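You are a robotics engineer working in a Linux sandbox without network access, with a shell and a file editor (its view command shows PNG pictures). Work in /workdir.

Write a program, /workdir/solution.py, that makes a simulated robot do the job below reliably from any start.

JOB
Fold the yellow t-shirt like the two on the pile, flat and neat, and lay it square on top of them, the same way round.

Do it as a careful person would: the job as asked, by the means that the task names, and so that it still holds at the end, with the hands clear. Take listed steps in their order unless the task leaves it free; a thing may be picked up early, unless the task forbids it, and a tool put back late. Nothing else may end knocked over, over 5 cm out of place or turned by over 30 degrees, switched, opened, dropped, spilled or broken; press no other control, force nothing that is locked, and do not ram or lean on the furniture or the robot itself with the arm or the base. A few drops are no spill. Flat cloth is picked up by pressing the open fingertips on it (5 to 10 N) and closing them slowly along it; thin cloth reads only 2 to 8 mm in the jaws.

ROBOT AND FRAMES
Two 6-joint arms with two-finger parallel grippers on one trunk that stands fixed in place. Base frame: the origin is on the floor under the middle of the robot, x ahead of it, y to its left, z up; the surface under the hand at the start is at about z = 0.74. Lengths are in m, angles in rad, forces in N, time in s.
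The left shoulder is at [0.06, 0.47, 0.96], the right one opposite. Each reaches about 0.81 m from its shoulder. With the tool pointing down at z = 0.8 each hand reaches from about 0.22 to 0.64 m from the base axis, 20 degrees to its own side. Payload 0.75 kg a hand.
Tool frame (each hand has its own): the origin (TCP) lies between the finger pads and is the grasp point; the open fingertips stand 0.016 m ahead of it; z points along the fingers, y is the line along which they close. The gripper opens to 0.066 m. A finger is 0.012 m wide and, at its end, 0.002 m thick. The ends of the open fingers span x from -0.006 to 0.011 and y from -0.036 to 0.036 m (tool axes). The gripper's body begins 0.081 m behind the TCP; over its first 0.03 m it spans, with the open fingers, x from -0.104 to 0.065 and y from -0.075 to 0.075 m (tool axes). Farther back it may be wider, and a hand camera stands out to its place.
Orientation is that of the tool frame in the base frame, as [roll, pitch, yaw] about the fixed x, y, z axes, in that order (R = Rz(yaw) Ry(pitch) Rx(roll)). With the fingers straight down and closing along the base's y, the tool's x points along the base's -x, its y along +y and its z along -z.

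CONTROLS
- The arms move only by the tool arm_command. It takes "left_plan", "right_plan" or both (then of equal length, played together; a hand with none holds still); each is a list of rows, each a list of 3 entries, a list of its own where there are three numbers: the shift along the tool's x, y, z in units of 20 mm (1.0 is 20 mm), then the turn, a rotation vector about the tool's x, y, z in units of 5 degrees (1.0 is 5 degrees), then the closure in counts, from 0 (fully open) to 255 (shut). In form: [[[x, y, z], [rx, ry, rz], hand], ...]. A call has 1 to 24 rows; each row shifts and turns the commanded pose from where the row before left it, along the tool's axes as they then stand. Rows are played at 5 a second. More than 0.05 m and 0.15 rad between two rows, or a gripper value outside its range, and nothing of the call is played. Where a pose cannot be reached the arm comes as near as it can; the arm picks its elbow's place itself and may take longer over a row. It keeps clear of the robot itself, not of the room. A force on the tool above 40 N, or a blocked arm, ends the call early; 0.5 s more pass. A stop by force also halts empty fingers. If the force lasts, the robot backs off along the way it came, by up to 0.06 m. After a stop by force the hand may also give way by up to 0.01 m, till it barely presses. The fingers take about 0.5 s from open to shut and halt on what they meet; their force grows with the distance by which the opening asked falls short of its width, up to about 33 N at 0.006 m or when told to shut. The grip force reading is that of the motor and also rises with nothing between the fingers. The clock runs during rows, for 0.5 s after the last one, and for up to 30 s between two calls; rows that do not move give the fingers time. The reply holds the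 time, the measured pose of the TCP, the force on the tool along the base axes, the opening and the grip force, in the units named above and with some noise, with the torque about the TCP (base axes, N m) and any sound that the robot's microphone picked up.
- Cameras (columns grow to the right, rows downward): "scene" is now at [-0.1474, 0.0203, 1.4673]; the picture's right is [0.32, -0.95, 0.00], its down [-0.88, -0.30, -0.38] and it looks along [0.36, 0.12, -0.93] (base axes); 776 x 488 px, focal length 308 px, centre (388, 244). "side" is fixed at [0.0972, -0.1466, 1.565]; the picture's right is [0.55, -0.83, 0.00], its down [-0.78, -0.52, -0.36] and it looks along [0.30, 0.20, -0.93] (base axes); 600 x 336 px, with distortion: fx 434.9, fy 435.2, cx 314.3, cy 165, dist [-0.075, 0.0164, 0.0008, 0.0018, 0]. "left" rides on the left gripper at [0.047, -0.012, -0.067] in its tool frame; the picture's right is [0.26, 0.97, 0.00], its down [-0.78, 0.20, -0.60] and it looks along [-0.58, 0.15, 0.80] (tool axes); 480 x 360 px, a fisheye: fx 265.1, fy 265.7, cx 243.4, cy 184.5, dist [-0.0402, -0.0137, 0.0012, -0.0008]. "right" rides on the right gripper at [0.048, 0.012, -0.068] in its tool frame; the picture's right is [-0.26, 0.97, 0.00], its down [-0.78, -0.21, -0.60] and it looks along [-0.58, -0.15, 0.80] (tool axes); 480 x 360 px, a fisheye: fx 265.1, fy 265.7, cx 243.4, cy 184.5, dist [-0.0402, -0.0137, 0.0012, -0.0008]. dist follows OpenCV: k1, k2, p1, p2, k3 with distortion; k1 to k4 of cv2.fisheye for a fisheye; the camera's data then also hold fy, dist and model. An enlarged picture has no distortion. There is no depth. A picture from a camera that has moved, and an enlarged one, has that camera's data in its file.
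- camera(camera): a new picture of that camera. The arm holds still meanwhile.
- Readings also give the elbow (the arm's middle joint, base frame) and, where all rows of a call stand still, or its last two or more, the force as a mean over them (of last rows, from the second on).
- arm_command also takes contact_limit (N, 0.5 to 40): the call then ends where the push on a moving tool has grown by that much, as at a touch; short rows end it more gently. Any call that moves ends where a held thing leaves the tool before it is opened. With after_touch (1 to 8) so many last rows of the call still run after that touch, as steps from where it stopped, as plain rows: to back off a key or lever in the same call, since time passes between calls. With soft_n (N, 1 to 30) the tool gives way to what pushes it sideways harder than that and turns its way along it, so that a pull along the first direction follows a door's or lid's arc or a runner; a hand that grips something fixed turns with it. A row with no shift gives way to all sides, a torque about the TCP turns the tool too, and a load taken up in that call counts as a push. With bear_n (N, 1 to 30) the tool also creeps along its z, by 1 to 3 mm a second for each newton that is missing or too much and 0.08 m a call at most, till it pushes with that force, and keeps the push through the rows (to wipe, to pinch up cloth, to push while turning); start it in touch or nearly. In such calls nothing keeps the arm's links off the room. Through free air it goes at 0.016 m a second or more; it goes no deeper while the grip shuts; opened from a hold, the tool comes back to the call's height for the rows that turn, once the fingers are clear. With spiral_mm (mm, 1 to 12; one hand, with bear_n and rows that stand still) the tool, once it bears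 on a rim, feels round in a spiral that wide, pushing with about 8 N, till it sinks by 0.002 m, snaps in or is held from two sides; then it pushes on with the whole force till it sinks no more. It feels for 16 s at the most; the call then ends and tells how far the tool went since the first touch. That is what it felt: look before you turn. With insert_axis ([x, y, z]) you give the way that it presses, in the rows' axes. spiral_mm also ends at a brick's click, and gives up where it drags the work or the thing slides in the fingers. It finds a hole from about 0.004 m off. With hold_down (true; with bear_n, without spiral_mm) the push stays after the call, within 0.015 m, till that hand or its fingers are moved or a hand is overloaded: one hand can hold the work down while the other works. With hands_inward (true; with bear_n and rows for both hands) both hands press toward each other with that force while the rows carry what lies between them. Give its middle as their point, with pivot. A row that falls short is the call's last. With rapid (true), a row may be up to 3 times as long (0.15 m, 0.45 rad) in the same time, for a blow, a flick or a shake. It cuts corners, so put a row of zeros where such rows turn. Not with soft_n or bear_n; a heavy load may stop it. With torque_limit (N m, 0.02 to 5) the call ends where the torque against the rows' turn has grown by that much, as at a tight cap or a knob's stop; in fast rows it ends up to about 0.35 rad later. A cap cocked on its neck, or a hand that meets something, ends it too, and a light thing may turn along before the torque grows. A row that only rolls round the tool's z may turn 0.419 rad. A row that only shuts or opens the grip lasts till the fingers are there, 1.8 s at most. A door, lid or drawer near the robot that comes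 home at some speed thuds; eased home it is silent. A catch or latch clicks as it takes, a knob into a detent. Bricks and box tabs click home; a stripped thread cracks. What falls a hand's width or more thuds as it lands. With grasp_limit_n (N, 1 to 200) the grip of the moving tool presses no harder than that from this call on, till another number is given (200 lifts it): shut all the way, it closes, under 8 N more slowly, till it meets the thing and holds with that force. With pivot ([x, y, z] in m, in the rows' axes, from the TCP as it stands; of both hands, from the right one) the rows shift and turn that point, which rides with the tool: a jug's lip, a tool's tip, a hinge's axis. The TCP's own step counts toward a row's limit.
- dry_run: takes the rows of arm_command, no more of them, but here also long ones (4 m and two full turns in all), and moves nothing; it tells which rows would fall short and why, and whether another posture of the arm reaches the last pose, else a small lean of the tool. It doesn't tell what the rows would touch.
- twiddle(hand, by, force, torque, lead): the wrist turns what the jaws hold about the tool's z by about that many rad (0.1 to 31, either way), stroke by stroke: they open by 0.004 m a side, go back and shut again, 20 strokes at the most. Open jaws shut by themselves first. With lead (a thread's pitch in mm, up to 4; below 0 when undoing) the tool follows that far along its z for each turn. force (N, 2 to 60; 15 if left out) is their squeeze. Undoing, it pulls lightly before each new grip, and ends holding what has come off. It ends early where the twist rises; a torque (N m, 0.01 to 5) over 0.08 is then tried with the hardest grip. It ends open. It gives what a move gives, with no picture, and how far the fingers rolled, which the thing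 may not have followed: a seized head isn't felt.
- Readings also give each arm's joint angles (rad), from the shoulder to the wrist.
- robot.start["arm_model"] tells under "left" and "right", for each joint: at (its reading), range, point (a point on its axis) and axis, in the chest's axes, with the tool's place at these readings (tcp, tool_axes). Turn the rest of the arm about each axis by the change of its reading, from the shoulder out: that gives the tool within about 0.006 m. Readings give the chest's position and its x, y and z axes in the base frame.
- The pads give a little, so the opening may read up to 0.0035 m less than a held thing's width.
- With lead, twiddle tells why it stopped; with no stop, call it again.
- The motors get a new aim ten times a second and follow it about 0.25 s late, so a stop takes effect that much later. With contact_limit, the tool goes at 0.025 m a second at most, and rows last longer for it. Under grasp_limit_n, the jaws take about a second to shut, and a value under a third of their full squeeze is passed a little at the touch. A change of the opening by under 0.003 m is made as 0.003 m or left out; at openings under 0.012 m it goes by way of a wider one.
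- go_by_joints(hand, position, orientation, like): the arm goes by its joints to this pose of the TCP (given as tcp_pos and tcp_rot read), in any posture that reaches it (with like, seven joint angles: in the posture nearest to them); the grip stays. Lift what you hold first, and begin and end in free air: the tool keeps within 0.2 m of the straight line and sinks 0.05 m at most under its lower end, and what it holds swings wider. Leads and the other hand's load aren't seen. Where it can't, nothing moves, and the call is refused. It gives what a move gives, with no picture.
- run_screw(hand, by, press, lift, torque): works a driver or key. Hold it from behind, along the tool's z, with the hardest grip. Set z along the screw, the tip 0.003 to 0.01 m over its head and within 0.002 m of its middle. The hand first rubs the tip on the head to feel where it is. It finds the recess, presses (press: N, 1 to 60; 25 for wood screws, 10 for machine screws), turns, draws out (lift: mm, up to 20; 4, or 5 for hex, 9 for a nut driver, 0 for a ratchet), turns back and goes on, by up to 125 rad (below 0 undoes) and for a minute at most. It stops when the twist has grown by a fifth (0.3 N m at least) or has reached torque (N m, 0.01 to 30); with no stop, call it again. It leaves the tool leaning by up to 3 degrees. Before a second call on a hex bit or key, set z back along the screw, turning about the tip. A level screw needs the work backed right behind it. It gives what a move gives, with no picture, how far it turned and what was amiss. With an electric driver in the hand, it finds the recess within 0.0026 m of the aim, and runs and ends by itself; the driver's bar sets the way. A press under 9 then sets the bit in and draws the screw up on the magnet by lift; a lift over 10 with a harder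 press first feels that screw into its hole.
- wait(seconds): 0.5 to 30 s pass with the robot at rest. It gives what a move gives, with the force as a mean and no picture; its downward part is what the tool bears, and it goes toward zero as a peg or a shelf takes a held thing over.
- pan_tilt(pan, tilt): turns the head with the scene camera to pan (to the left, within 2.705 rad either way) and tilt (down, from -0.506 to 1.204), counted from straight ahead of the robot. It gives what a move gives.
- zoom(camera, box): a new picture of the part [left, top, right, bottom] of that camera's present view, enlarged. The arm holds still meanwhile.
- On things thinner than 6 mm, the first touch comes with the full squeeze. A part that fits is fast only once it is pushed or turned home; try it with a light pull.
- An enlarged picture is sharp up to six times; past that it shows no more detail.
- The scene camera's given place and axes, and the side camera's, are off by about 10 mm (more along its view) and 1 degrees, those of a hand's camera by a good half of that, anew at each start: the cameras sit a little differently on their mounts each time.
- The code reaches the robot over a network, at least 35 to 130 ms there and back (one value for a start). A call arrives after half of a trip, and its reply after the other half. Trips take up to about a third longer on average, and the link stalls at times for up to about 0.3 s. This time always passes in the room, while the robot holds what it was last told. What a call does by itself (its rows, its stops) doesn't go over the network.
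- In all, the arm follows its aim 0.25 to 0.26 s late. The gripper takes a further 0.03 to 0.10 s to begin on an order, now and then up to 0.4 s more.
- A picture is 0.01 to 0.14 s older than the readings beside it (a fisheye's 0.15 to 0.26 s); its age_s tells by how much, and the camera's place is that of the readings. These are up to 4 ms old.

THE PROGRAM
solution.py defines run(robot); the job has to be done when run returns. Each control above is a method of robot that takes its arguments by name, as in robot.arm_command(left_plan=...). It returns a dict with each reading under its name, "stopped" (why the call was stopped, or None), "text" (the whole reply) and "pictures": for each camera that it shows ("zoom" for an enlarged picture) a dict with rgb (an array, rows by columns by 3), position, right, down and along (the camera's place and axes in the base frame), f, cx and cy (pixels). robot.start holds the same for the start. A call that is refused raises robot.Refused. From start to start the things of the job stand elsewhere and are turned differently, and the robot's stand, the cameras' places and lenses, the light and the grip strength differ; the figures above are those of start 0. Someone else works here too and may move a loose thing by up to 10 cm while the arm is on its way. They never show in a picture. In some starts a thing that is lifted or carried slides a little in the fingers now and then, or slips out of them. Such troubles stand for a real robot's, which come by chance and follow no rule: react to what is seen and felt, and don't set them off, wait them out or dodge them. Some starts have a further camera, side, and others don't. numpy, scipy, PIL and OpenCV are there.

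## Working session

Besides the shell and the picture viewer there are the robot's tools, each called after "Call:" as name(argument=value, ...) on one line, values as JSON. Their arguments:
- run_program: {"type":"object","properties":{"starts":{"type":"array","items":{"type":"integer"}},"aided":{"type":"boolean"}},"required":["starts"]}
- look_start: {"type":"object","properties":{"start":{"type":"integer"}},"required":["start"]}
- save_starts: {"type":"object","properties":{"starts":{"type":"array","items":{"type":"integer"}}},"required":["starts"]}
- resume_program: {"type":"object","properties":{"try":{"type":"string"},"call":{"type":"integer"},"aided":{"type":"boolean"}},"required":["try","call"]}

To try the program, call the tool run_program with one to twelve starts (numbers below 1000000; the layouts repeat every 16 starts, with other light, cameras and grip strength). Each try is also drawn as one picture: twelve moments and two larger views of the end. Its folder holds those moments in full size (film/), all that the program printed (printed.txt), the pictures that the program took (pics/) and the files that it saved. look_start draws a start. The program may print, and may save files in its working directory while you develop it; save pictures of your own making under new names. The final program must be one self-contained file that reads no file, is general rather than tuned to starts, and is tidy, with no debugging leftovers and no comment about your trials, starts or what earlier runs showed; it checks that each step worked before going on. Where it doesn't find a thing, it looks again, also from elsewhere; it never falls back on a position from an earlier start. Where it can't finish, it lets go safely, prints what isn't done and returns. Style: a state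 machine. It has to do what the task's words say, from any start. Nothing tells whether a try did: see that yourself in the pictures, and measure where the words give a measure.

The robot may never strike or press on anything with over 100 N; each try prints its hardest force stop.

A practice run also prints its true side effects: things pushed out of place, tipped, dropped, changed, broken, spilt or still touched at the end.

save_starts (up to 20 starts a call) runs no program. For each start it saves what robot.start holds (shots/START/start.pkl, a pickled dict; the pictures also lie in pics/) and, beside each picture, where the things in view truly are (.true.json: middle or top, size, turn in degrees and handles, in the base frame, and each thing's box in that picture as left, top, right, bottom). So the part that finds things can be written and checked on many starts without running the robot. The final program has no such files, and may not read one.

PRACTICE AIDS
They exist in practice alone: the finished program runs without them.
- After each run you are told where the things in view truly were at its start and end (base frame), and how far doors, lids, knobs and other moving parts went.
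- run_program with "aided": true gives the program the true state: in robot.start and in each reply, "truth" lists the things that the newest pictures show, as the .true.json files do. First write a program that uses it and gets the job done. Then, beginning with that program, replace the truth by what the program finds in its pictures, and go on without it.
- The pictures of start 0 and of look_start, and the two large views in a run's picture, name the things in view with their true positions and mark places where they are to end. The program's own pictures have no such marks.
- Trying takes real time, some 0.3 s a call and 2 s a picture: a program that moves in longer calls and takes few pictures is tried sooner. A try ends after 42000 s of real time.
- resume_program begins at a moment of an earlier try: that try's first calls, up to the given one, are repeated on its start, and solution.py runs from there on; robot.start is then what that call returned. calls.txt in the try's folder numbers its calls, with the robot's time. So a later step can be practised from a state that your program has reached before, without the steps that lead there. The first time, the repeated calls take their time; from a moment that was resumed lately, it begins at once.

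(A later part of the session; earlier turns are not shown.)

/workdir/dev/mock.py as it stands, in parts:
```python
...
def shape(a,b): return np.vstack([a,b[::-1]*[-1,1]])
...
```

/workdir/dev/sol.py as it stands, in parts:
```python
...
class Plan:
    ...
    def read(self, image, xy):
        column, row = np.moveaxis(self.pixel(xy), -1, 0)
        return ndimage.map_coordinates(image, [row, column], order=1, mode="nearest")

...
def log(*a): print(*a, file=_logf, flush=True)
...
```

Call:
run_program(starts=[10,26,42,58,74,3,6,4,2,8,13,15], aided=true)

```text
start 10: the program ran to its end; ended at 192 s after 139 calls; force stops 0; side effects: none; picture: runs/094_start10/film.png
truly, at the start (base frame, m): yellow t-shirt middle [0.506, -0.108, 0.763], its own corners (two of the hem, then the upper outer ends) [[0.456, -0.032, 0.742], [0.426, -0.118, 0.755], [0.444, -0.191, 0.751], [0.589, -0.039, 0.741]], the middle of its top edge [0.513, -0.22, 0.755], 24% lying open; folded blue t-shirt middle [0.356, -0.332, 0.77], turned -130.0 degrees; folded red t-shirt middle [0.365, -0.331, 0.75], turned -133.0 degrees
truly, at the end (base frame, m): yellow t-shirt middle [0.564, -0.021, 0.746], its own corners (two of the hem, then the upper outer ends) [[0.387, 0.003, 0.701], [0.508, -0.203, 0.744], [0.714, -0.189, 0.756], [0.504, 0.147, 0.723]], the middle of its top edge [0.661, 0.038, 0.744], 62% lying open; folded blue t-shirt middle [0.356, -0.332, 0.77], turned -130.0 degrees; folded red t-shirt middle [0.365, -0.331, 0.75], turned -133.0 degrees
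open_heap failed: the shirt lies out of reach
hang_by_hem failed: the left hand holds no cloth

start 26: the program ran to its end; ended at 183 s after 130 calls; force stops 0; side effects: none; picture: runs/094_start26/film.png
truly, at the start (base frame, m): yellow t-shirt middle [0.506, -0.108, 0.763], its own corners (two of the hem, then the upper outer ends) [[0.456, -0.032, 0.742], [0.426, -0.118, 0.755], [0.444, -0.191, 0.751], [0.589, -0.039, 0.741]], the middle of its top edge [0.513, -0.22, 0.755], 24% lying open; folded blue t-shirt middle [0.356, -0.332, 0.77], turned -130.0 degrees; folded red t-shirt middle [0.365, -0.331, 0.75], turned -133.0 degrees
truly, at the end (base frame, m): yellow t-shirt middle [0.358, -0.323, 0.795], its own corners (two of the hem, then the upper outer ends) [[0.443, -0.357, 0.793], [0.375, -0.407, 0.79], [0.388, -0.339, 0.806], [0.422, -0.347, 0.804]], the middle of its top edge [0.431, -0.393, 0.793], 29% lying open; folded blue t-shirt middle [0.356, -0.332, 0.77], turned -130.0 degrees; folded red t-shirt middle [0.365, -0.331, 0.75], turned -133.0 degrees
open_heap failed: the shirt lies out of reach
Not done: the shirt on the pile is not folded neatly.

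start 42: the program ran to its end; ended at 188 s after 132 calls; force stops 1, the hardest at 44 N; side effects: none; picture: runs/094_start42/film.png
truly, at the start (base frame, m): yellow t-shirt middle [0.506, -0.108, 0.763], its own corners (two of the hem, then the upper outer ends) [[0.456, -0.032, 0.742], [0.426, -0.118, 0.755], [0.444, -0.191, 0.751], [0.589, -0.039, 0.741]], the middle of its top edge [0.513, -0.22, 0.755], 24% lying open; folded blue t-shirt middle [0.356, -0.332, 0.77], turned -130.0 degrees; folded red t-shirt middle [0.365, -0.331, 0.75], turned -133.0 degrees
truly, at the end (base frame, m): yellow t-shirt middle [0.351, -0.325, 0.795], its own corners (two of the hem, then the upper outer ends) [[0.44, -0.335, 0.789], [0.36, -0.418, 0.786], [0.379, -0.361, 0.785], [0.382, -0.357, 0.789]], the middle of its top edge [0.415, -0.405, 0.782], 31% lying open; folded blue t-shirt middle [0.356, -0.332, 0.77], turned -130.0 degrees; folded red t-shirt middle [0.365, -0.331, 0.75], turned -133.0 degrees
open_heap failed: the shirt lies out of reach
Not done: the folded shirt does not lie square on the pile.

start 58: the program ran to its end; ended at 189 s after 130 calls; force stops 0; side effects: none; picture: runs/094_start58/film.png
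truly, at the start (base frame, m): yellow t-shirt middle [0.506, -0.108, 0.763], its own corners (two of the hem, then the upper outer ends) [[0.456, -0.032, 0.742], [0.426, -0.118, 0.755], [0.444, -0.191, 0.751], [0.589, -0.039, 0.741]], the middle of its top edge [0.513, -0.22, 0.755], 24% lying open; folded blue t-shirt middle [0.356, -0.332, 0.77], turned -130.0 degrees; folded red t-shirt middle [0.365, -0.331, 0.75], turned -133.0 degrees
truly, at the end (base frame, m): yellow t-shirt middle [0.355, -0.318, 0.797], its own corners (two of the hem, then the upper outer ends) [[0.435, -0.324, 0.785], [0.328, -0.415, 0.782], [0.373, -0.353, 0.803], [0.388, -0.35, 0.797]], the middle of its top edge [0.428, -0.397, 0.782], 30% lying open; folded blue t-shirt middle [0.356, -0.332, 0.77], turned -130.0 degrees; folded red t-shirt middle [0.365, -0.331, 0.75], turned -133.0 degrees
open_heap failed: the shirt lies out of reach
The shirt lies folded on the pile.

start 74: the program ran to its end; ended at 190 s after 129 calls; force stops 0; side effects: none; picture: runs/094_start74/film.png
truly, at the start (base frame, m): yellow t-shirt middle [0.506, -0.108, 0.763], its own corners (two of the hem, then the upper outer ends) [[0.456, -0.032, 0.742], [0.426, -0.118, 0.755], [0.444, -0.191, 0.751], [0.589, -0.039, 0.741]], the middle of its top edge [0.513, -0.22, 0.755], 24% lying open; folded blue t-shirt middle [0.356, -0.332, 0.77], turned -130.0 degrees; folded red t-shirt middle [0.365, -0.331, 0.75], turned -133.0 degrees
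truly, at the end (base frame, m): yellow t-shirt middle [0.354, -0.317, 0.795], its own corners (two of the hem, then the upper outer ends) [[0.428, -0.346, 0.799], [0.338, -0.414, 0.792], [0.393, -0.36, 0.803], [0.385, -0.349, 0.795]], the middle of its top edge [0.437, -0.389, 0.801], 31% lying open; folded blue t-shirt middle [0.356, -0.332, 0.77], turned -130.0 degrees; folded red t-shirt middle [0.365, -0.331, 0.75], turned -133.0 degrees
open_heap failed: the shirt lies out of reach
Not done: the folded shirt does not lie square on the pile.

start 3: the program ran to its end; ended at 194 s after 135 calls; force stops 1, the hardest at 55 N; side effects: none; picture: runs/094_start3/film.png
truly, at the start (base frame, m): yellow t-shirt middle [0.335, 0.007, 0.763], its own corners (two of the hem, then the upper outer ends) [[0.244, 0.0, 0.742], [0.305, -0.068, 0.755], [0.377, -0.089, 0.752], [0.315, 0.112, 0.741]], the middle of its top edge [0.436, -0.042, 0.755], 24% lying open; folded blue t-shirt middle [0.345, -0.295, 0.77], turned -80.0 degrees; folded red t-shirt middle [0.35, -0.286, 0.75], turned -83.0 degrees
truly, at the end (base frame, m): yellow t-shirt middle [0.382, -0.085, 0.754], its own corners (two of the hem, then the upper outer ends) [[0.234, -0.04, 0.742], [0.354, -0.181, 0.742], [0.589, -0.106, 0.751], [0.283, -0.07, 0.741]], the middle of its top edge [0.377, -0.065, 0.742], 36% lying open; folded blue t-shirt middle [0.345, -0.295, 0.77], turned -80.0 degrees; folded red t-shirt middle [0.35, -0.286, 0.75], turned -83.0 degrees
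open_heap failed: the shirt lies out of reach
open_heap failed: the shirt lies out of reach
open_heap failed: the shirt lies out of reach
open_heap failed: the shirt lies out of reach

start 6: the program ran to its end; ended at 207 s after 152 calls; force stops 2, the hardest at 45 N; side effects: none; picture: runs/094_start6/film.png
truly, at the start (base frame, m): yellow t-shirt middle [0.414, 0.078, 0.763], its own corners (two of the hem, then the upper outer ends) [[0.341, 0.023, 0.742], [0.429, -0.002, 0.755], [0.501, 0.02, 0.751], [0.341, 0.156, 0.741]], the middle of its top edge [0.526, 0.091, 0.755], 24% lying open; folded blue t-shirt middle [0.403, -0.187, 0.77], turned -103.0 degrees; folded red t-shirt middle [0.407, -0.183, 0.75], turned -106.0 degrees
truly, at the end (base frame, m): yellow t-shirt middle [0.501, 0.121, 0.752], its own corners (two of the hem, then the upper outer ends) [[0.486, 0.106, 0.744], [0.491, -0.069, 0.758], [0.397, -0.008, 0.749], [0.489, 0.351, 0.741]], the middle of its top edge [0.436, 0.221, 0.746], 45% lying open; folded blue t-shirt middle [0.403, -0.187, 0.77], turned -103.0 degrees
open_heap failed: the shirt lies out of reach
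open_heap failed: the shirt lies out of reach

start 4: the program ran to its end; ended at 213 s after 157 calls; force stops 2, the hardest at 48 N; side effects: none; picture: runs/094_start4/film.png
truly, at the start (base frame, m): yellow t-shirt middle [0.391, -0.001, 0.763], its own corners (two of the hem, then the upper outer ends) [[0.3, -0.007, 0.742], [0.36, -0.076, 0.755], [0.432, -0.097, 0.752], [0.372, 0.105, 0.741]], the middle of its top edge [0.491, -0.052, 0.755], 24% lying open; folded blue t-shirt middle [0.399, -0.245, 0.77], turned -92.0 degrees; folded red t-shirt middle [0.404, -0.24, 0.75], turned -95.0 degrees
truly, at the end (base frame, m): yellow t-shirt middle [0.364, 0.197, 0.757], its own corners (two of the hem, then the upper outer ends) [[0.341, 0.18, 0.742], [0.226, 0.173, 0.741], [0.344, 0.112, 0.741], [0.445, 0.151, 0.741]], the middle of its top edge [0.526, 0.159, 0.747], 38% lying open; folded blue t-shirt middle [0.399, -0.245, 0.77], turned -92.0 degrees; folded red t-shirt middle [0.404, -0.24, 0.75], turned -95.0 degrees
spread failed: stopped in row 10 (left hand): the held thing left the tool; the commanded pose is now the measured one
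open_heap failed: the shirt lies out of reach
draw_out failed: the left hand holds no cloth
open_heap failed: the shirt lies out of reach
draw_out failed: the left hand holds no cloth

start 2: the program ran to its end; ended at 208 s after 145 calls; force stops 0; side effects: child tee is still touched; picture: runs/094_start2/film.png
truly, at the start (base frame, m): yellow t-shirt middle [0.468, 0.116, 0.763], its own corners (two of the hem, then the upper outer ends) [[0.377, 0.11, 0.742], [0.437, 0.041, 0.755], [0.509, 0.02, 0.752], [0.449, 0.222, 0.741]], the middle of its top edge [0.568, 0.066, 0.755], 24% lying open; folded blue t-shirt middle [0.538, -0.18, 0.77], turned -74.0 degrees; folded red t-shirt middle [0.541, -0.17, 0.75], turned -77.0 degrees
truly, at the end (base frame, m): yellow t-shirt middle [0.487, 0.057, 0.973], its own corners (two of the hem, then the upper outer ends) [[0.294, 0.035, 0.857], [0.288, 0.059, 1.003], [0.579, 0.02, 0.951], [0.583, 0.064, 0.785]], the middle of its top edge [0.659, 0.07, 1.012], 16% lying open; folded blue t-shirt middle [0.538, -0.18, 0.77], turned -74.0 degrees; folded red t-shirt middle [0.541, -0.17, 0.75], turned -77.0 degrees
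open_heap failed: the shirt lies out of reach

start 8: the program ran to its end; ended at 199 s after 147 calls; force stops 1, the hardest at 50 N; side effects: none; picture: runs/094_start8/film.png
truly, at the start (base frame, m): yellow t-shirt middle [0.36, 0.118, 0.763], its own corners (two of the hem, then the upper outer ends) [[0.277, 0.079, 0.742], [0.359, 0.038, 0.755], [0.434, 0.045, 0.752], [0.302, 0.209, 0.741]], the middle of its top edge [0.472, 0.11, 0.755], 24% lying open; folded blue t-shirt middle [0.418, -0.145, 0.77], turned -108.0 degrees; folded red t-shirt middle [0.422, -0.142, 0.75], turned -111.0 degrees
truly, at the end (base frame, m): yellow t-shirt middle [0.458, 0.173, 0.754], its own corners (two of the hem, then the upper outer ends) [[0.382, 0.167, 0.742], [0.272, 0.203, 0.742], [0.441, 0.173, 0.741], [0.548, 0.154, 0.742]], the middle of its top edge [0.64, 0.169, 0.755], 37% lying open
open_heap failed: the shirt lies out of reach
open_heap failed: the shirt lies out of reach

start 13: the program ran to its end; ended at 205 s after 150 calls; force stops 2, the hardest at 50 N; side effects: none; picture: runs/094_start13/film.png
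truly, at the start (base frame, m): yellow t-shirt middle [0.327, 0.021, 0.763], its own corners (two of the hem, then the upper outer ends) [[0.236, 0.013, 0.742], [0.298, -0.055, 0.755], [0.37, -0.074, 0.752], [0.305, 0.126, 0.741]], the middle of its top edge [0.429, -0.027, 0.755], 24% lying open; folded blue t-shirt middle [0.348, -0.272, 0.77], turned -72.0 degrees; folded red t-shirt middle [0.351, -0.261, 0.75], turned -75.0 degrees
truly, at the end (base frame, m): yellow t-shirt middle [0.428, 0.194, 0.757], its own corners (two of the hem, then the upper outer ends) [[0.458, 0.146, 0.747], [0.34, 0.12, 0.742], [0.457, 0.077, 0.757], [0.492, 0.347, 0.746]], the middle of its top edge [0.456, 0.292, 0.767], 36% lying open; folded blue t-shirt middle [0.348, -0.272, 0.77], turned -72.0 degrees; folded red t-shirt middle [0.351, -0.261, 0.75], turned -75.0 degrees
open_heap failed: the shirt lies out of reach
lay_open failed: stopped in row 7 (left hand): the held thing left the tool; the commanded pose is now the measured one
open_heap failed: the shirt lies out of reach

start 15: the program ran to its end; ended at 198 s after 146 calls; force stops 0; side effects: none; picture: runs/094_start15/film.png
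truly, at the start (base frame, m): yellow t-shirt middle [0.399, 0.097, 0.763], its own corners (two of the hem, then the upper outer ends) [[0.309, 0.112, 0.742], [0.353, 0.031, 0.755], [0.419, -0.005, 0.752], [0.404, 0.205, 0.741]], the middle of its top edge [0.487, 0.027, 0.755], 24% lying open; folded blue t-shirt middle [0.439, -0.136, 0.77], turned -84.0 degrees; folded red t-shirt middle [0.444, -0.128, 0.75], turned -86.0 degrees
truly, at the end (base frame, m): yellow t-shirt middle [0.387, 0.198, 0.759], its own corners (two of the hem, then the upper outer ends) [[0.372, 0.076, 0.741], [0.455, 0.045, 0.745], [0.269, 0.211, 0.741], [0.386, 0.239, 0.742]], the middle of its top edge [0.419, 0.325, 0.761], 39% lying open
open_heap failed: the shirt lies out of reach
```

```bash
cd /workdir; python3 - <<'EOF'
import glob,sys,cv2,numpy as np,re
rows=[]
for st in (3,6,4,2,8,13,15,10):
    d=f'/workdir/runs/094_start{st}'; L=open(d+'/log.txt').read()
    parts=L.split('STATE assess')[1:]
    nxt=[(re.findall(r'way (\w+)',p)+['crease'])[0]+(' slid' if 'STATE slide_shirt' in p else '')+(' rec' if 'STATE recover' in p else '') for p in parts]
    T=[]
    for f,n in list(zip(sorted(glob.glob(d+'/v*_assess.jpg')),nxt))[1:]:
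        im=cv2.resize(cv2.imread(f),(200,200),interpolation=cv2.INTER_AREA); cv2.putText(im,n,(2,194),0,.5,(255,255,255),1); T.append(im)
    T=T[:10]; cv2.putText(T[0],str(st),(3,16),0,.6,(0,0,255),2); T+=[T[0]*0]*(10-len(T)); rows.append(np.hstack(T))
cv2.imwrite('/workdir/tmp/a.jpg',np.vstack(rows))
EOF
```

```text
(no output)
```

View /workdir/tmp/a.jpg

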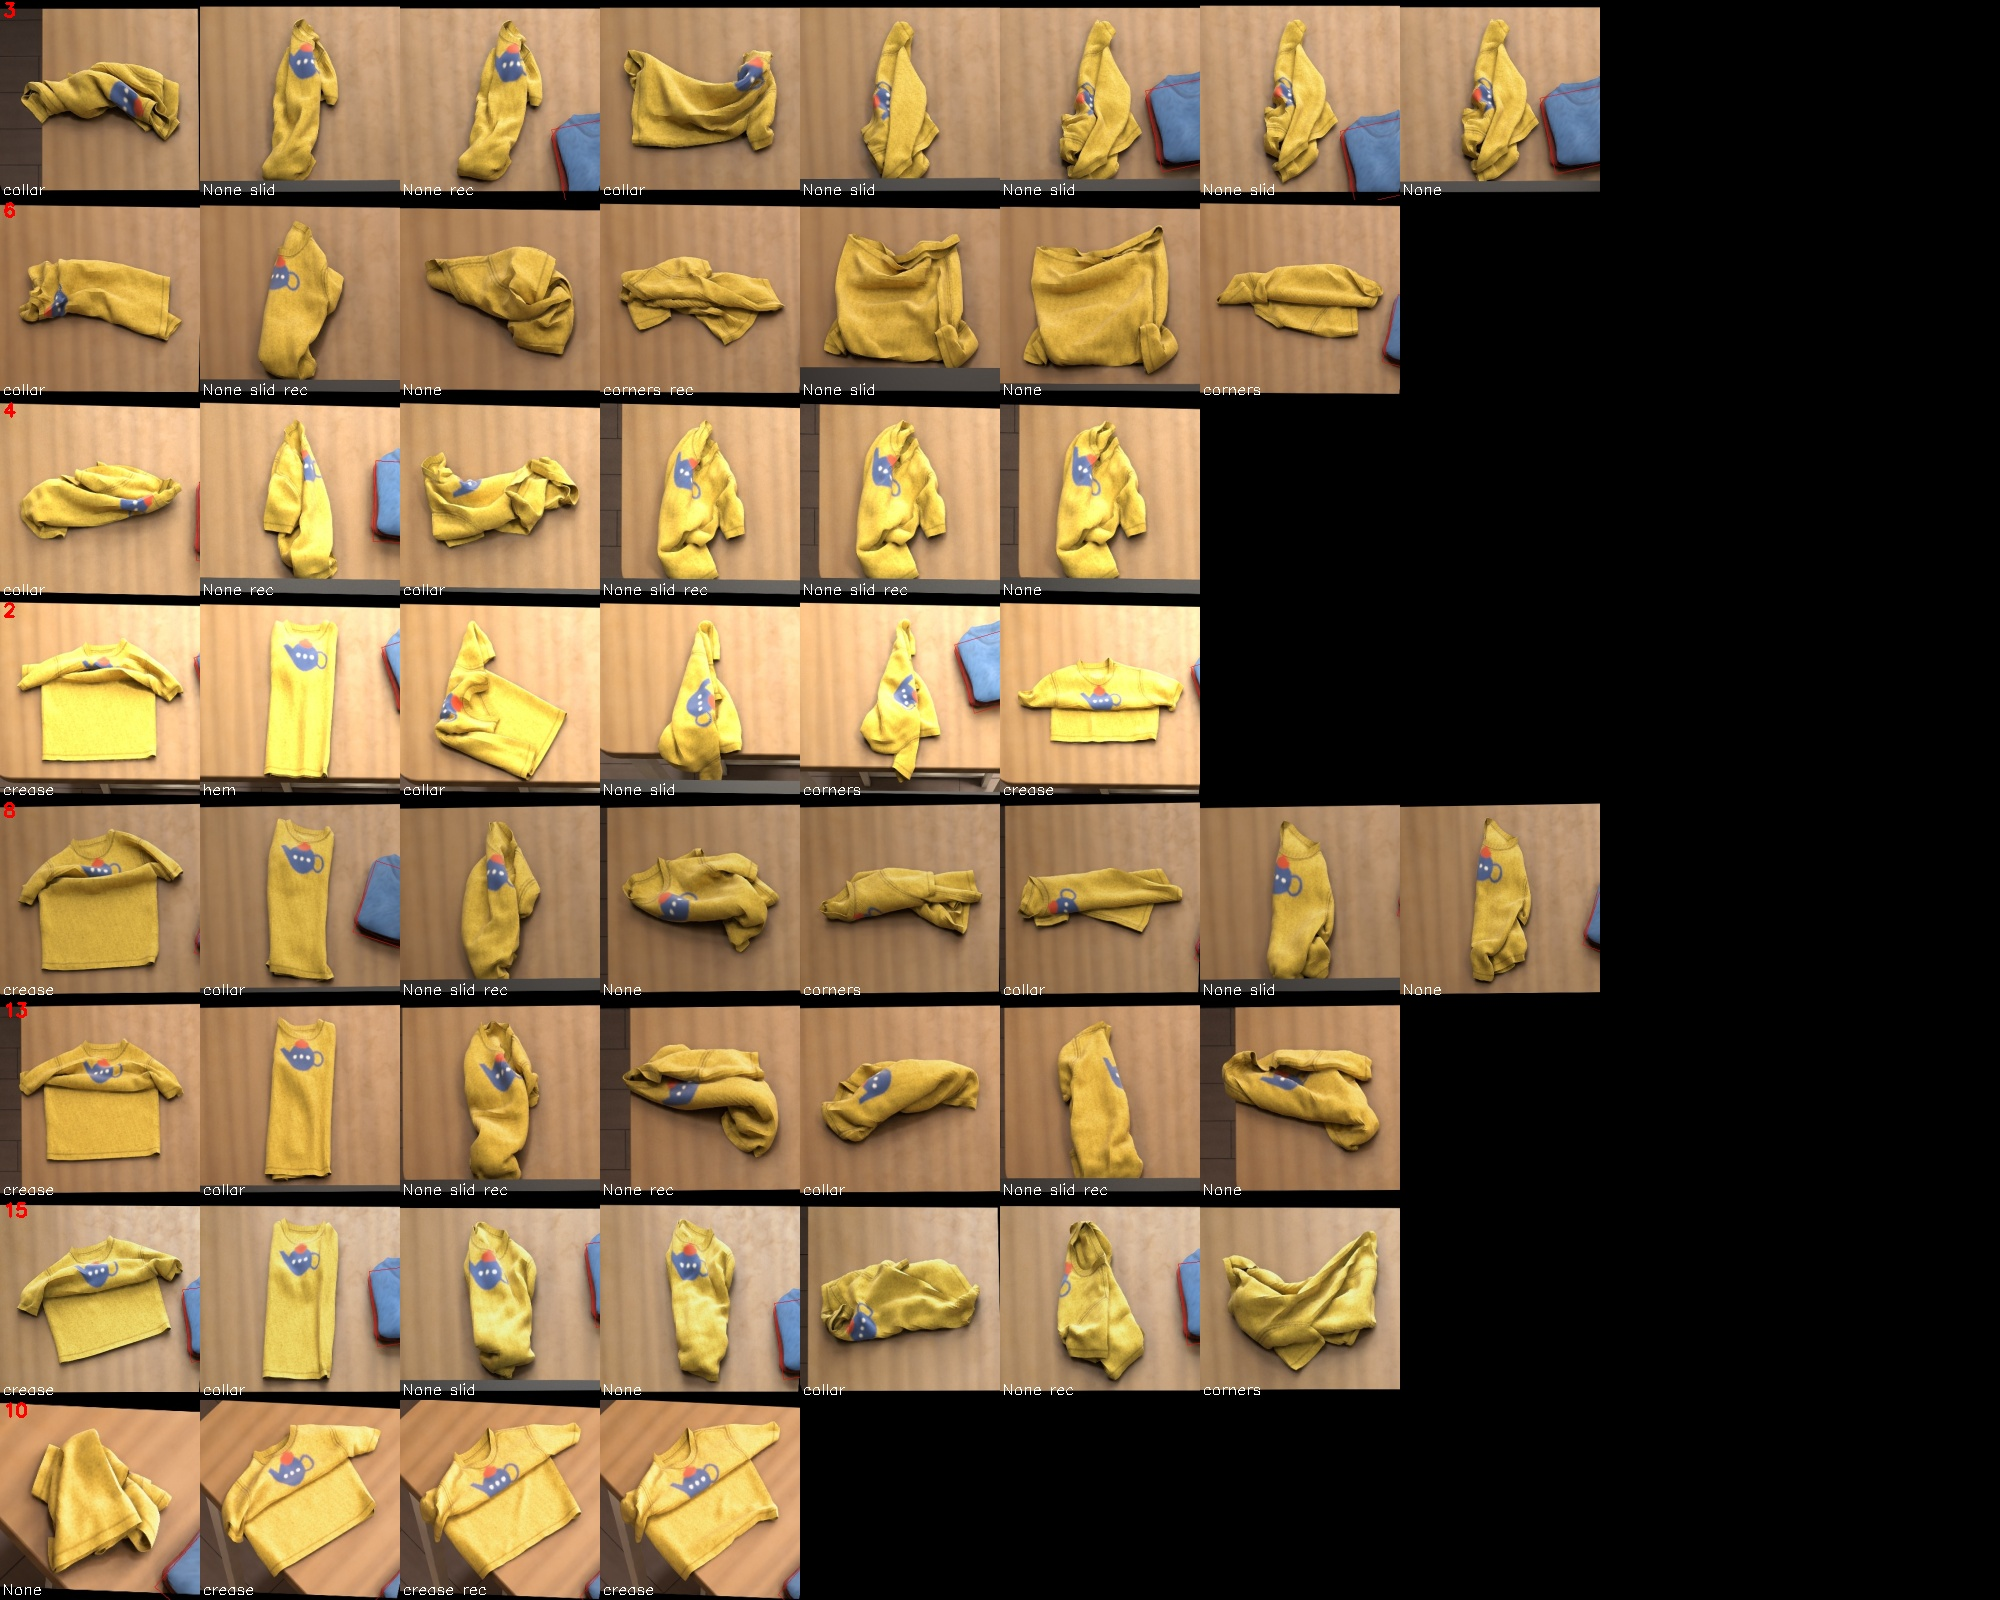

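```bash
cd /workdir; for s in 26 42 58 74; do echo == $s; grep "strip \[\|packet \[\|result size\|TRUE on\|print 0\|print 1\|RETRY\|STATE slide_p\|STATE draw_on\|packet edges" runs/094_start$s/log.txt | cut -c1-230; done; echo; grep -H "   side \[" runs/*/log.txt | sed 's/runs\///; s/\/log.txt://' | cut -c1-190 | tail -40; python3 - <<'EOF'
import glob,cv2,numpy as np
rows=[]
for st in (26,42,58,74):
    F=sorted(glob.glob(f'/workdir/runs/094_start{st}/v*.jpg')); F=[f for f in F if any(k in f for k in('check_','laid'))][-6:]
    T=[]
    for f in F:
        im=cv2.imread(f); k=320/min(im.shape[:2]); im=cv2.resize(im,None,fx=k,fy=k,interpolation=cv2.INTER_AREA); x=(im.shape[1]-320)//2; im=im[:320,x:x+320].copy(); cv2.putText(im,f'{st} '+f.split('/')[-1][:-4],(2,14),0,.5,(0,0,255),2); T.append(im)
    rows.append(np.hstack(T+[T[0]*0]*(6-len(T))))
cv2.imwrite('/workdir/tmp/a.jpg',np.vstack(rows))
EOF
```

```text
== 26
   RETRY ['right']
   RETRY ['right']
   strip [0.188 0.375] [0.67  0.085] [-0.819 -0.574] ends 0.014 0.386
   strip [0.189 0.375] [0.669 0.086] [-0.814 -0.581] ends 0.014 0.385
   packet [0.198 0.179] [-0.248  0.006] [-0.887 -0.462] spot [ 0.52 -0.14] [-0.819 -0.574]
STATE slide_packet call=91 t=123.0 real=1354
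   packet [0.2  0.17] [ 0.001 -0.215] [-0.793  0.609] spot [ 0.531 -0.482] [-0.737  0.676]
STATE slide_packet call=102 t=141.1 real=1626
   packet [0.199 0.171] [-0.001 -0.243] [-0.824  0.566] spot [ 0.531 -0.483] [-0.737  0.676]
STATE draw_on_pile call=112 t=153.2 real=1762
   TRUE on pile: corners [[-83.0, 78.0], [69.0, 93.0], [88.0, -65.0], [-98.0, -77.0]] centre [-8.  4.] neck [ -1. -97.] own [[-37.0, -83.0], [45.0, -63.0], [-15.0, -29.0], [-31.0, -60.0]] top 0.822 pile [0.356, -0.332, 0.77] -130.
   result size [0.013 0.012] low [-0.018 -0.008] high [-0.005  0.004] turn -1.0 out 0.005
   packet edges L [ 96. 103. 102. 102.  98.  93.  88.  82.] R [84. 83. 78. 77. 77. 78. 77. 75.] ends [[-95, -92, -83], [86, 95, 93]] print [-22. -10.]
   print 0.7576671694318753
== 42
   RETRY ['right']
   strip [0.188 0.376] [0.656 0.073] [-0.824 -0.566] ends 0.012 0.384
   strip [0.188 0.376] [0.656 0.073] [-0.824 -0.566] ends 0.012 0.384
   RETRY ['left']
   packet [0.19  0.185] [-0.247 -0.023] [-0.663 -0.749] spot [ 0.52 -0.14] [-0.819 -0.574]
STATE slide_packet call=93 t=127.3 real=1442
   packet [0.192 0.171] [ 0.004 -0.207] [-0.848  0.53 ] spot [ 0.53  -0.482] [-0.743  0.669]
STATE slide_packet call=104 t=144.5 real=1647
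   packet [0.19  0.175] [ 0.002 -0.238] [-0.875  0.485] spot [ 0.53  -0.482] [-0.743  0.669]
STATE draw_on_pile call=114 t=157.1 real=1779
   TRUE on pile: corners [[71.0, 97.0], [89.0, -80.0], [-96.0, -88.0], [-84.0, 85.0]] centre [-2.  8.] neck [ 18. -92.] own [[-52.0, -66.0], [63.0, -58.0], [7.0, -36.0], [2.0, -36.0]] top 0.816 pile [0.356, -0.332, 0.77] -130.0
   result size [0.027 0.005] low [-0.014  0.003] high [0.013 0.008] turn -11.0 out 0.005
   packet edges L [98. 99. 98. 96. 94. 93. 90. 85.] R [ 93. 101. 100.  96.  91.  87.  83.  78.] ends [[-89, -86, -88], [89, 100, 103]] print [ -6. -11.]
   print 0.9930354033662216
== 58
   strip [0.173 0.375] [0.658 0.087] [-0.824 -0.566] ends 0.012 0.385
   strip [0.173 0.375] [0.658 0.087] [-0.824 -0.566] ends 0.012 0.385
   RETRY ['right']
   packet [0.187 0.196] [-0.254 -0.008] [-0.719 -0.695] spot [ 0.52 -0.14] [-0.819 -0.574]
STATE slide_packet call=85 t=118.0 real=1297
   packet [0.196 0.179] [ 0.005 -0.211] [-0.725  0.688] spot [ 0.529 -0.484] [-0.743  0.669]
STATE slide_packet call=96 t=136.7 real=1533
   packet [0.196 0.179] [-0.004 -0.243] [-0.772  0.636] spot [ 0.53  -0.484] [-0.743  0.669]
STATE draw_on_pile call=106 t=149.4 real=1668
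   RETRY ['right']
   TRUE on pile: corners [[52.0, 100.0], [100.0, -69.0], [-87.0, -96.0], [-87.0, 83.0]] centre [-10.  10.] neck [  4. -97.] own [[-57.0, -55.0], [82.0, -32.0], [5.0, -27.0], [-7.0, -36.0]] top 0.825 pile [0.356, -0.332, 0.77] -130
   result size [0.018 0.008] low [-0.011 -0.   ] high [0.007 0.008] turn -19.0 out 0.007
   packet edges L [90. 94. 95. 96. 96. 95. 93. 90.] R [97. 97. 91. 88. 86. 76. 68. 59.] ends [[-94, -87, -87], [91, 106, 71]] print [-20. -25.]
   print 0.8968289414917373
== 74
   strip [0.18  0.373] [0.674 0.09 ] [-0.824 -0.566] ends 0.016 0.385
   strip [0.18  0.373] [0.674 0.09 ] [-0.824 -0.566] ends 0.015 0.384
   RETRY ['left']
   packet [0.215 0.189] [-0.247  0.015] [-0.934 -0.358] spot [ 0.52 -0.14] [-0.819 -0.574]
STATE slide_packet call=84 t=115.6 real=1297
   packet [0.214 0.179] [ 0.004 -0.222] [-0.799  0.602] spot [ 0.531 -0.482] [-0.743  0.669]
STATE slide_packet call=95 t=133.8 real=1520
   packet [0.214 0.18 ] [ 0.    -0.243] [-0.819  0.574] spot [ 0.531 -0.482] [-0.743  0.669]
STATE draw_on_pile call=105 t=146.0 real=1637
   RETRY ['right']
   TRUE on pile: corners [[-83.0, 96.0], [60.0, 109.0], [83.0, -67.0], [-100.0, -82.0]] centre [-10.  11.] neck [ -8. -99.] own [[-36.0, -64.0], [74.0, -39.0], [-2.0, -46.0], [-6.0, -33.0]] top 0.826 pile [0.356, -0.332, 0.77] -13
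   result size [0.03  0.019] low [-0.022 -0.005] high [0.008 0.014] turn 7.0 out 0.007
   packet edges L [106. 108. 106. 104. 101.  98.  94.  90.] R [81. 82. 91. 93. 92. 90. 83. 80.] ends [[-100, -88, -81], [93, 105, 103]] print [-27.  -8.]
   print 0.8692660550458716

054_start141   side [79. 78. 78. 77. 76. 76. 76. 75. 74. 74. 72. 72. 72.] collar 0.010282229135225284 [0.    0.004] area 0.08564843749880668
054_start145   side [65. 66. 66. 67. 68. 69. 69. 70. 70. 70. 71. 71. 71.] collar 0.009151935332312025 [0.002 0.007] area 0.07647890582272376
054_start147   side [72. 73. 74. 75. 74. 75. 75. 75. 75. 74. 74. 74. 74.] collar 0.009276399273175466 [0.009 0.012] area 0.07911875039700836
054_start148   side [91. 90. 90. 89. 89. 88. 87. 86. 85. 84. 84. 82. 81.] collar 0.009793412541561736 [-0.008  0.006] area 0.0879929695333379
054_start151   side [132. 117.  66.  57.  48.  44.  43.  38.  34.  30.  26.  23.  19.] collar 0.006252389507504904 [0.021 0.054] area 0.07243593733100612
076_start212   side [88. 88. 87. 87. 87. 86. 86. 85. 85. 84. 83. 82. 81.] collar 0.009495097481003504 [-0.007  0.003] area 0.08906484333312696
076_start213   side [69. 71. 73. 74. 74. 76. 77. 77. 78. 79. 79. 79. 78.] collar 0.009370962173148801 [-0.005  0.012] area 0.08129921994600497
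076_start214   side [81. 80. 80. 80. 80. 79. 79. 79. 79. 78. 78. 77. 77.] collar 0.009629388822409605 [-0.003  0.003] area 0.08589765578408165
076_start215   side [ 63.  67.  66.  72.  78.  88.  96. 102. 103.  99.  93.  86.  79.] collar 0.00947557207258831 [0.022 0.001] area 0.08366484484440069
076_start216   side [71. 72. 72. 73. 73. 73. 73. 73. 72. 72. 71. 70. 69.] collar 0.008188746261914253 [0.001 0.012] area 0.07205078047001673
076_start217   side [85. 85. 85. 84. 84. 84. 84. 83. 83. 82. 82. 81. 81.] collar 0.006909320050671123 [-0.004  0.012] area 0.08255624964225491
076_start220   side [67. 66. 67. 70. 76. 81. 85. 92. 94. 90. 79. 66. 65.] collar 0.0 [ 0.032 -0.024] area 0.05810000086724776
076_start221   side [99. 99. 99. 98. 98. 98. 98. 99. 99. 99. 99. 99. 99.] collar 0.01117618807874761 [ 0.004 -0.005] area 0.09907968669189186
076_start221   side [73. 73. 73. 73. 73. 72. 72. 72. 71. 71. 71. 71. 70.] collar 0.010087381060773937 [0.001 0.005] area 0.08155781129822154
076_start222   side [63. 62. 62. 62. 62. 62. 62. 62. 61. 61. 61. 61. 61.] collar 0.009764451488332692 [0.015 0.003] area 0.07597578254370119
076_start225   side [ 82.  88.  95. 101. 105. 107. 108. 109. 110. 110. 108. 106.  91.] collar 0.011111065897509235 [-0.033  0.013] area 0.08610078155458437
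079_start231   side [90. 90. 90. 90. 90. 90. 90. 90. 89. 89. 88. 88. 87.] collar 0.011057155712924554 [-0.    -0.001] area 0.08846015750365356
079_start241   side [75. 75. 75. 76. 76. 77. 77. 78. 78. 78. 78. 79. 79.] collar 0.010137463511415017 [-0.008  0.004] area 0.08443124805575103
082_start286   side [89. 88. 87. 87. 87. 87. 86. 85. 85. 84. 83. 83. 83.] collar 0.010136037123552225 [ 0.004 -0.   ] area 0.08972265521509655
082_start288   side [82. 82. 81. 81. 80. 79. 79. 79. 78. 78. 77. 77. 77.] collar 0.011468869050123506 [ 0.002 -0.008] area 0.09027500085674593
082_start289   side [84. 84. 84. 84. 84. 84. 84. 85. 85. 84. 85. 85. 85.] collar 0.008061135480180934 [-0.009 -0.002] area 0.09004296814889463
082_start290   side [80. 79. 79. 78. 78. 77. 77. 76. 76. 74. 73. 72. 70.] collar 0.008914062756246819 [-0.01   0.011] area 0.08325781102897656
082_start290   side [88. 87. 87. 86. 86. 85. 84. 83. 82. 81. 80. 79. 79.] collar 0.009290470547300719 [-0.002  0.013] area 0.0837624996799546
082_start291   side [68. 69. 68. 68. 68. 68. 68. 68. 67. 67. 67. 66. 66.] collar 0.009644297556170934 [-0.008  0.012] area 0.0759882804794236
082_start293   side [69. 69. 69. 70. 70. 70. 70. 70. 70. 71. 70. 71. 71.] collar 0.009332789524407427 [0.008 0.006] area 0.07600234461003066
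082_start293   side [87. 88. 88. 88. 89. 90. 91. 93. 95. 95. 93. 87. 82.] collar 0.009913207492337333 [0.003 0.017] area 0.08606562677925539
082_start295   side [79. 79. 80. 80. 80. 80. 80. 80. 79. 79. 79. 79. 78.] collar 0.008388819578354962 [-0.004  0.011] area 0.08217968736549866
082_start296   side [54. 51. 53. 54. 54. 55. 55. 55. 55. 55. 55. 56. 56.] collar 0.008582532854927986 [0.02  0.008] area 0.07007421851297801
082_start297   side [75. 75. 74. 74. 73. 73. 72. 71. 70. 69. 68. 66. 64.] collar 0.009889869798289607 [0.006 0.01 ] area 0.07770312481971597
082_start299   side [86. 87. 87. 87. 88. 87. 87. 87. 87. 87. 86. 85. 85.] collar 0.00898324311934038 [0.009 0.008] area 0.08274140573552896
082_start301   side [80. 80. 80. 79. 79. 79. 79. 79. 79. 79. 79. 80. 79.] collar 0.009869457994937275 [-0.012  0.015] area 0.08307265685740947
```

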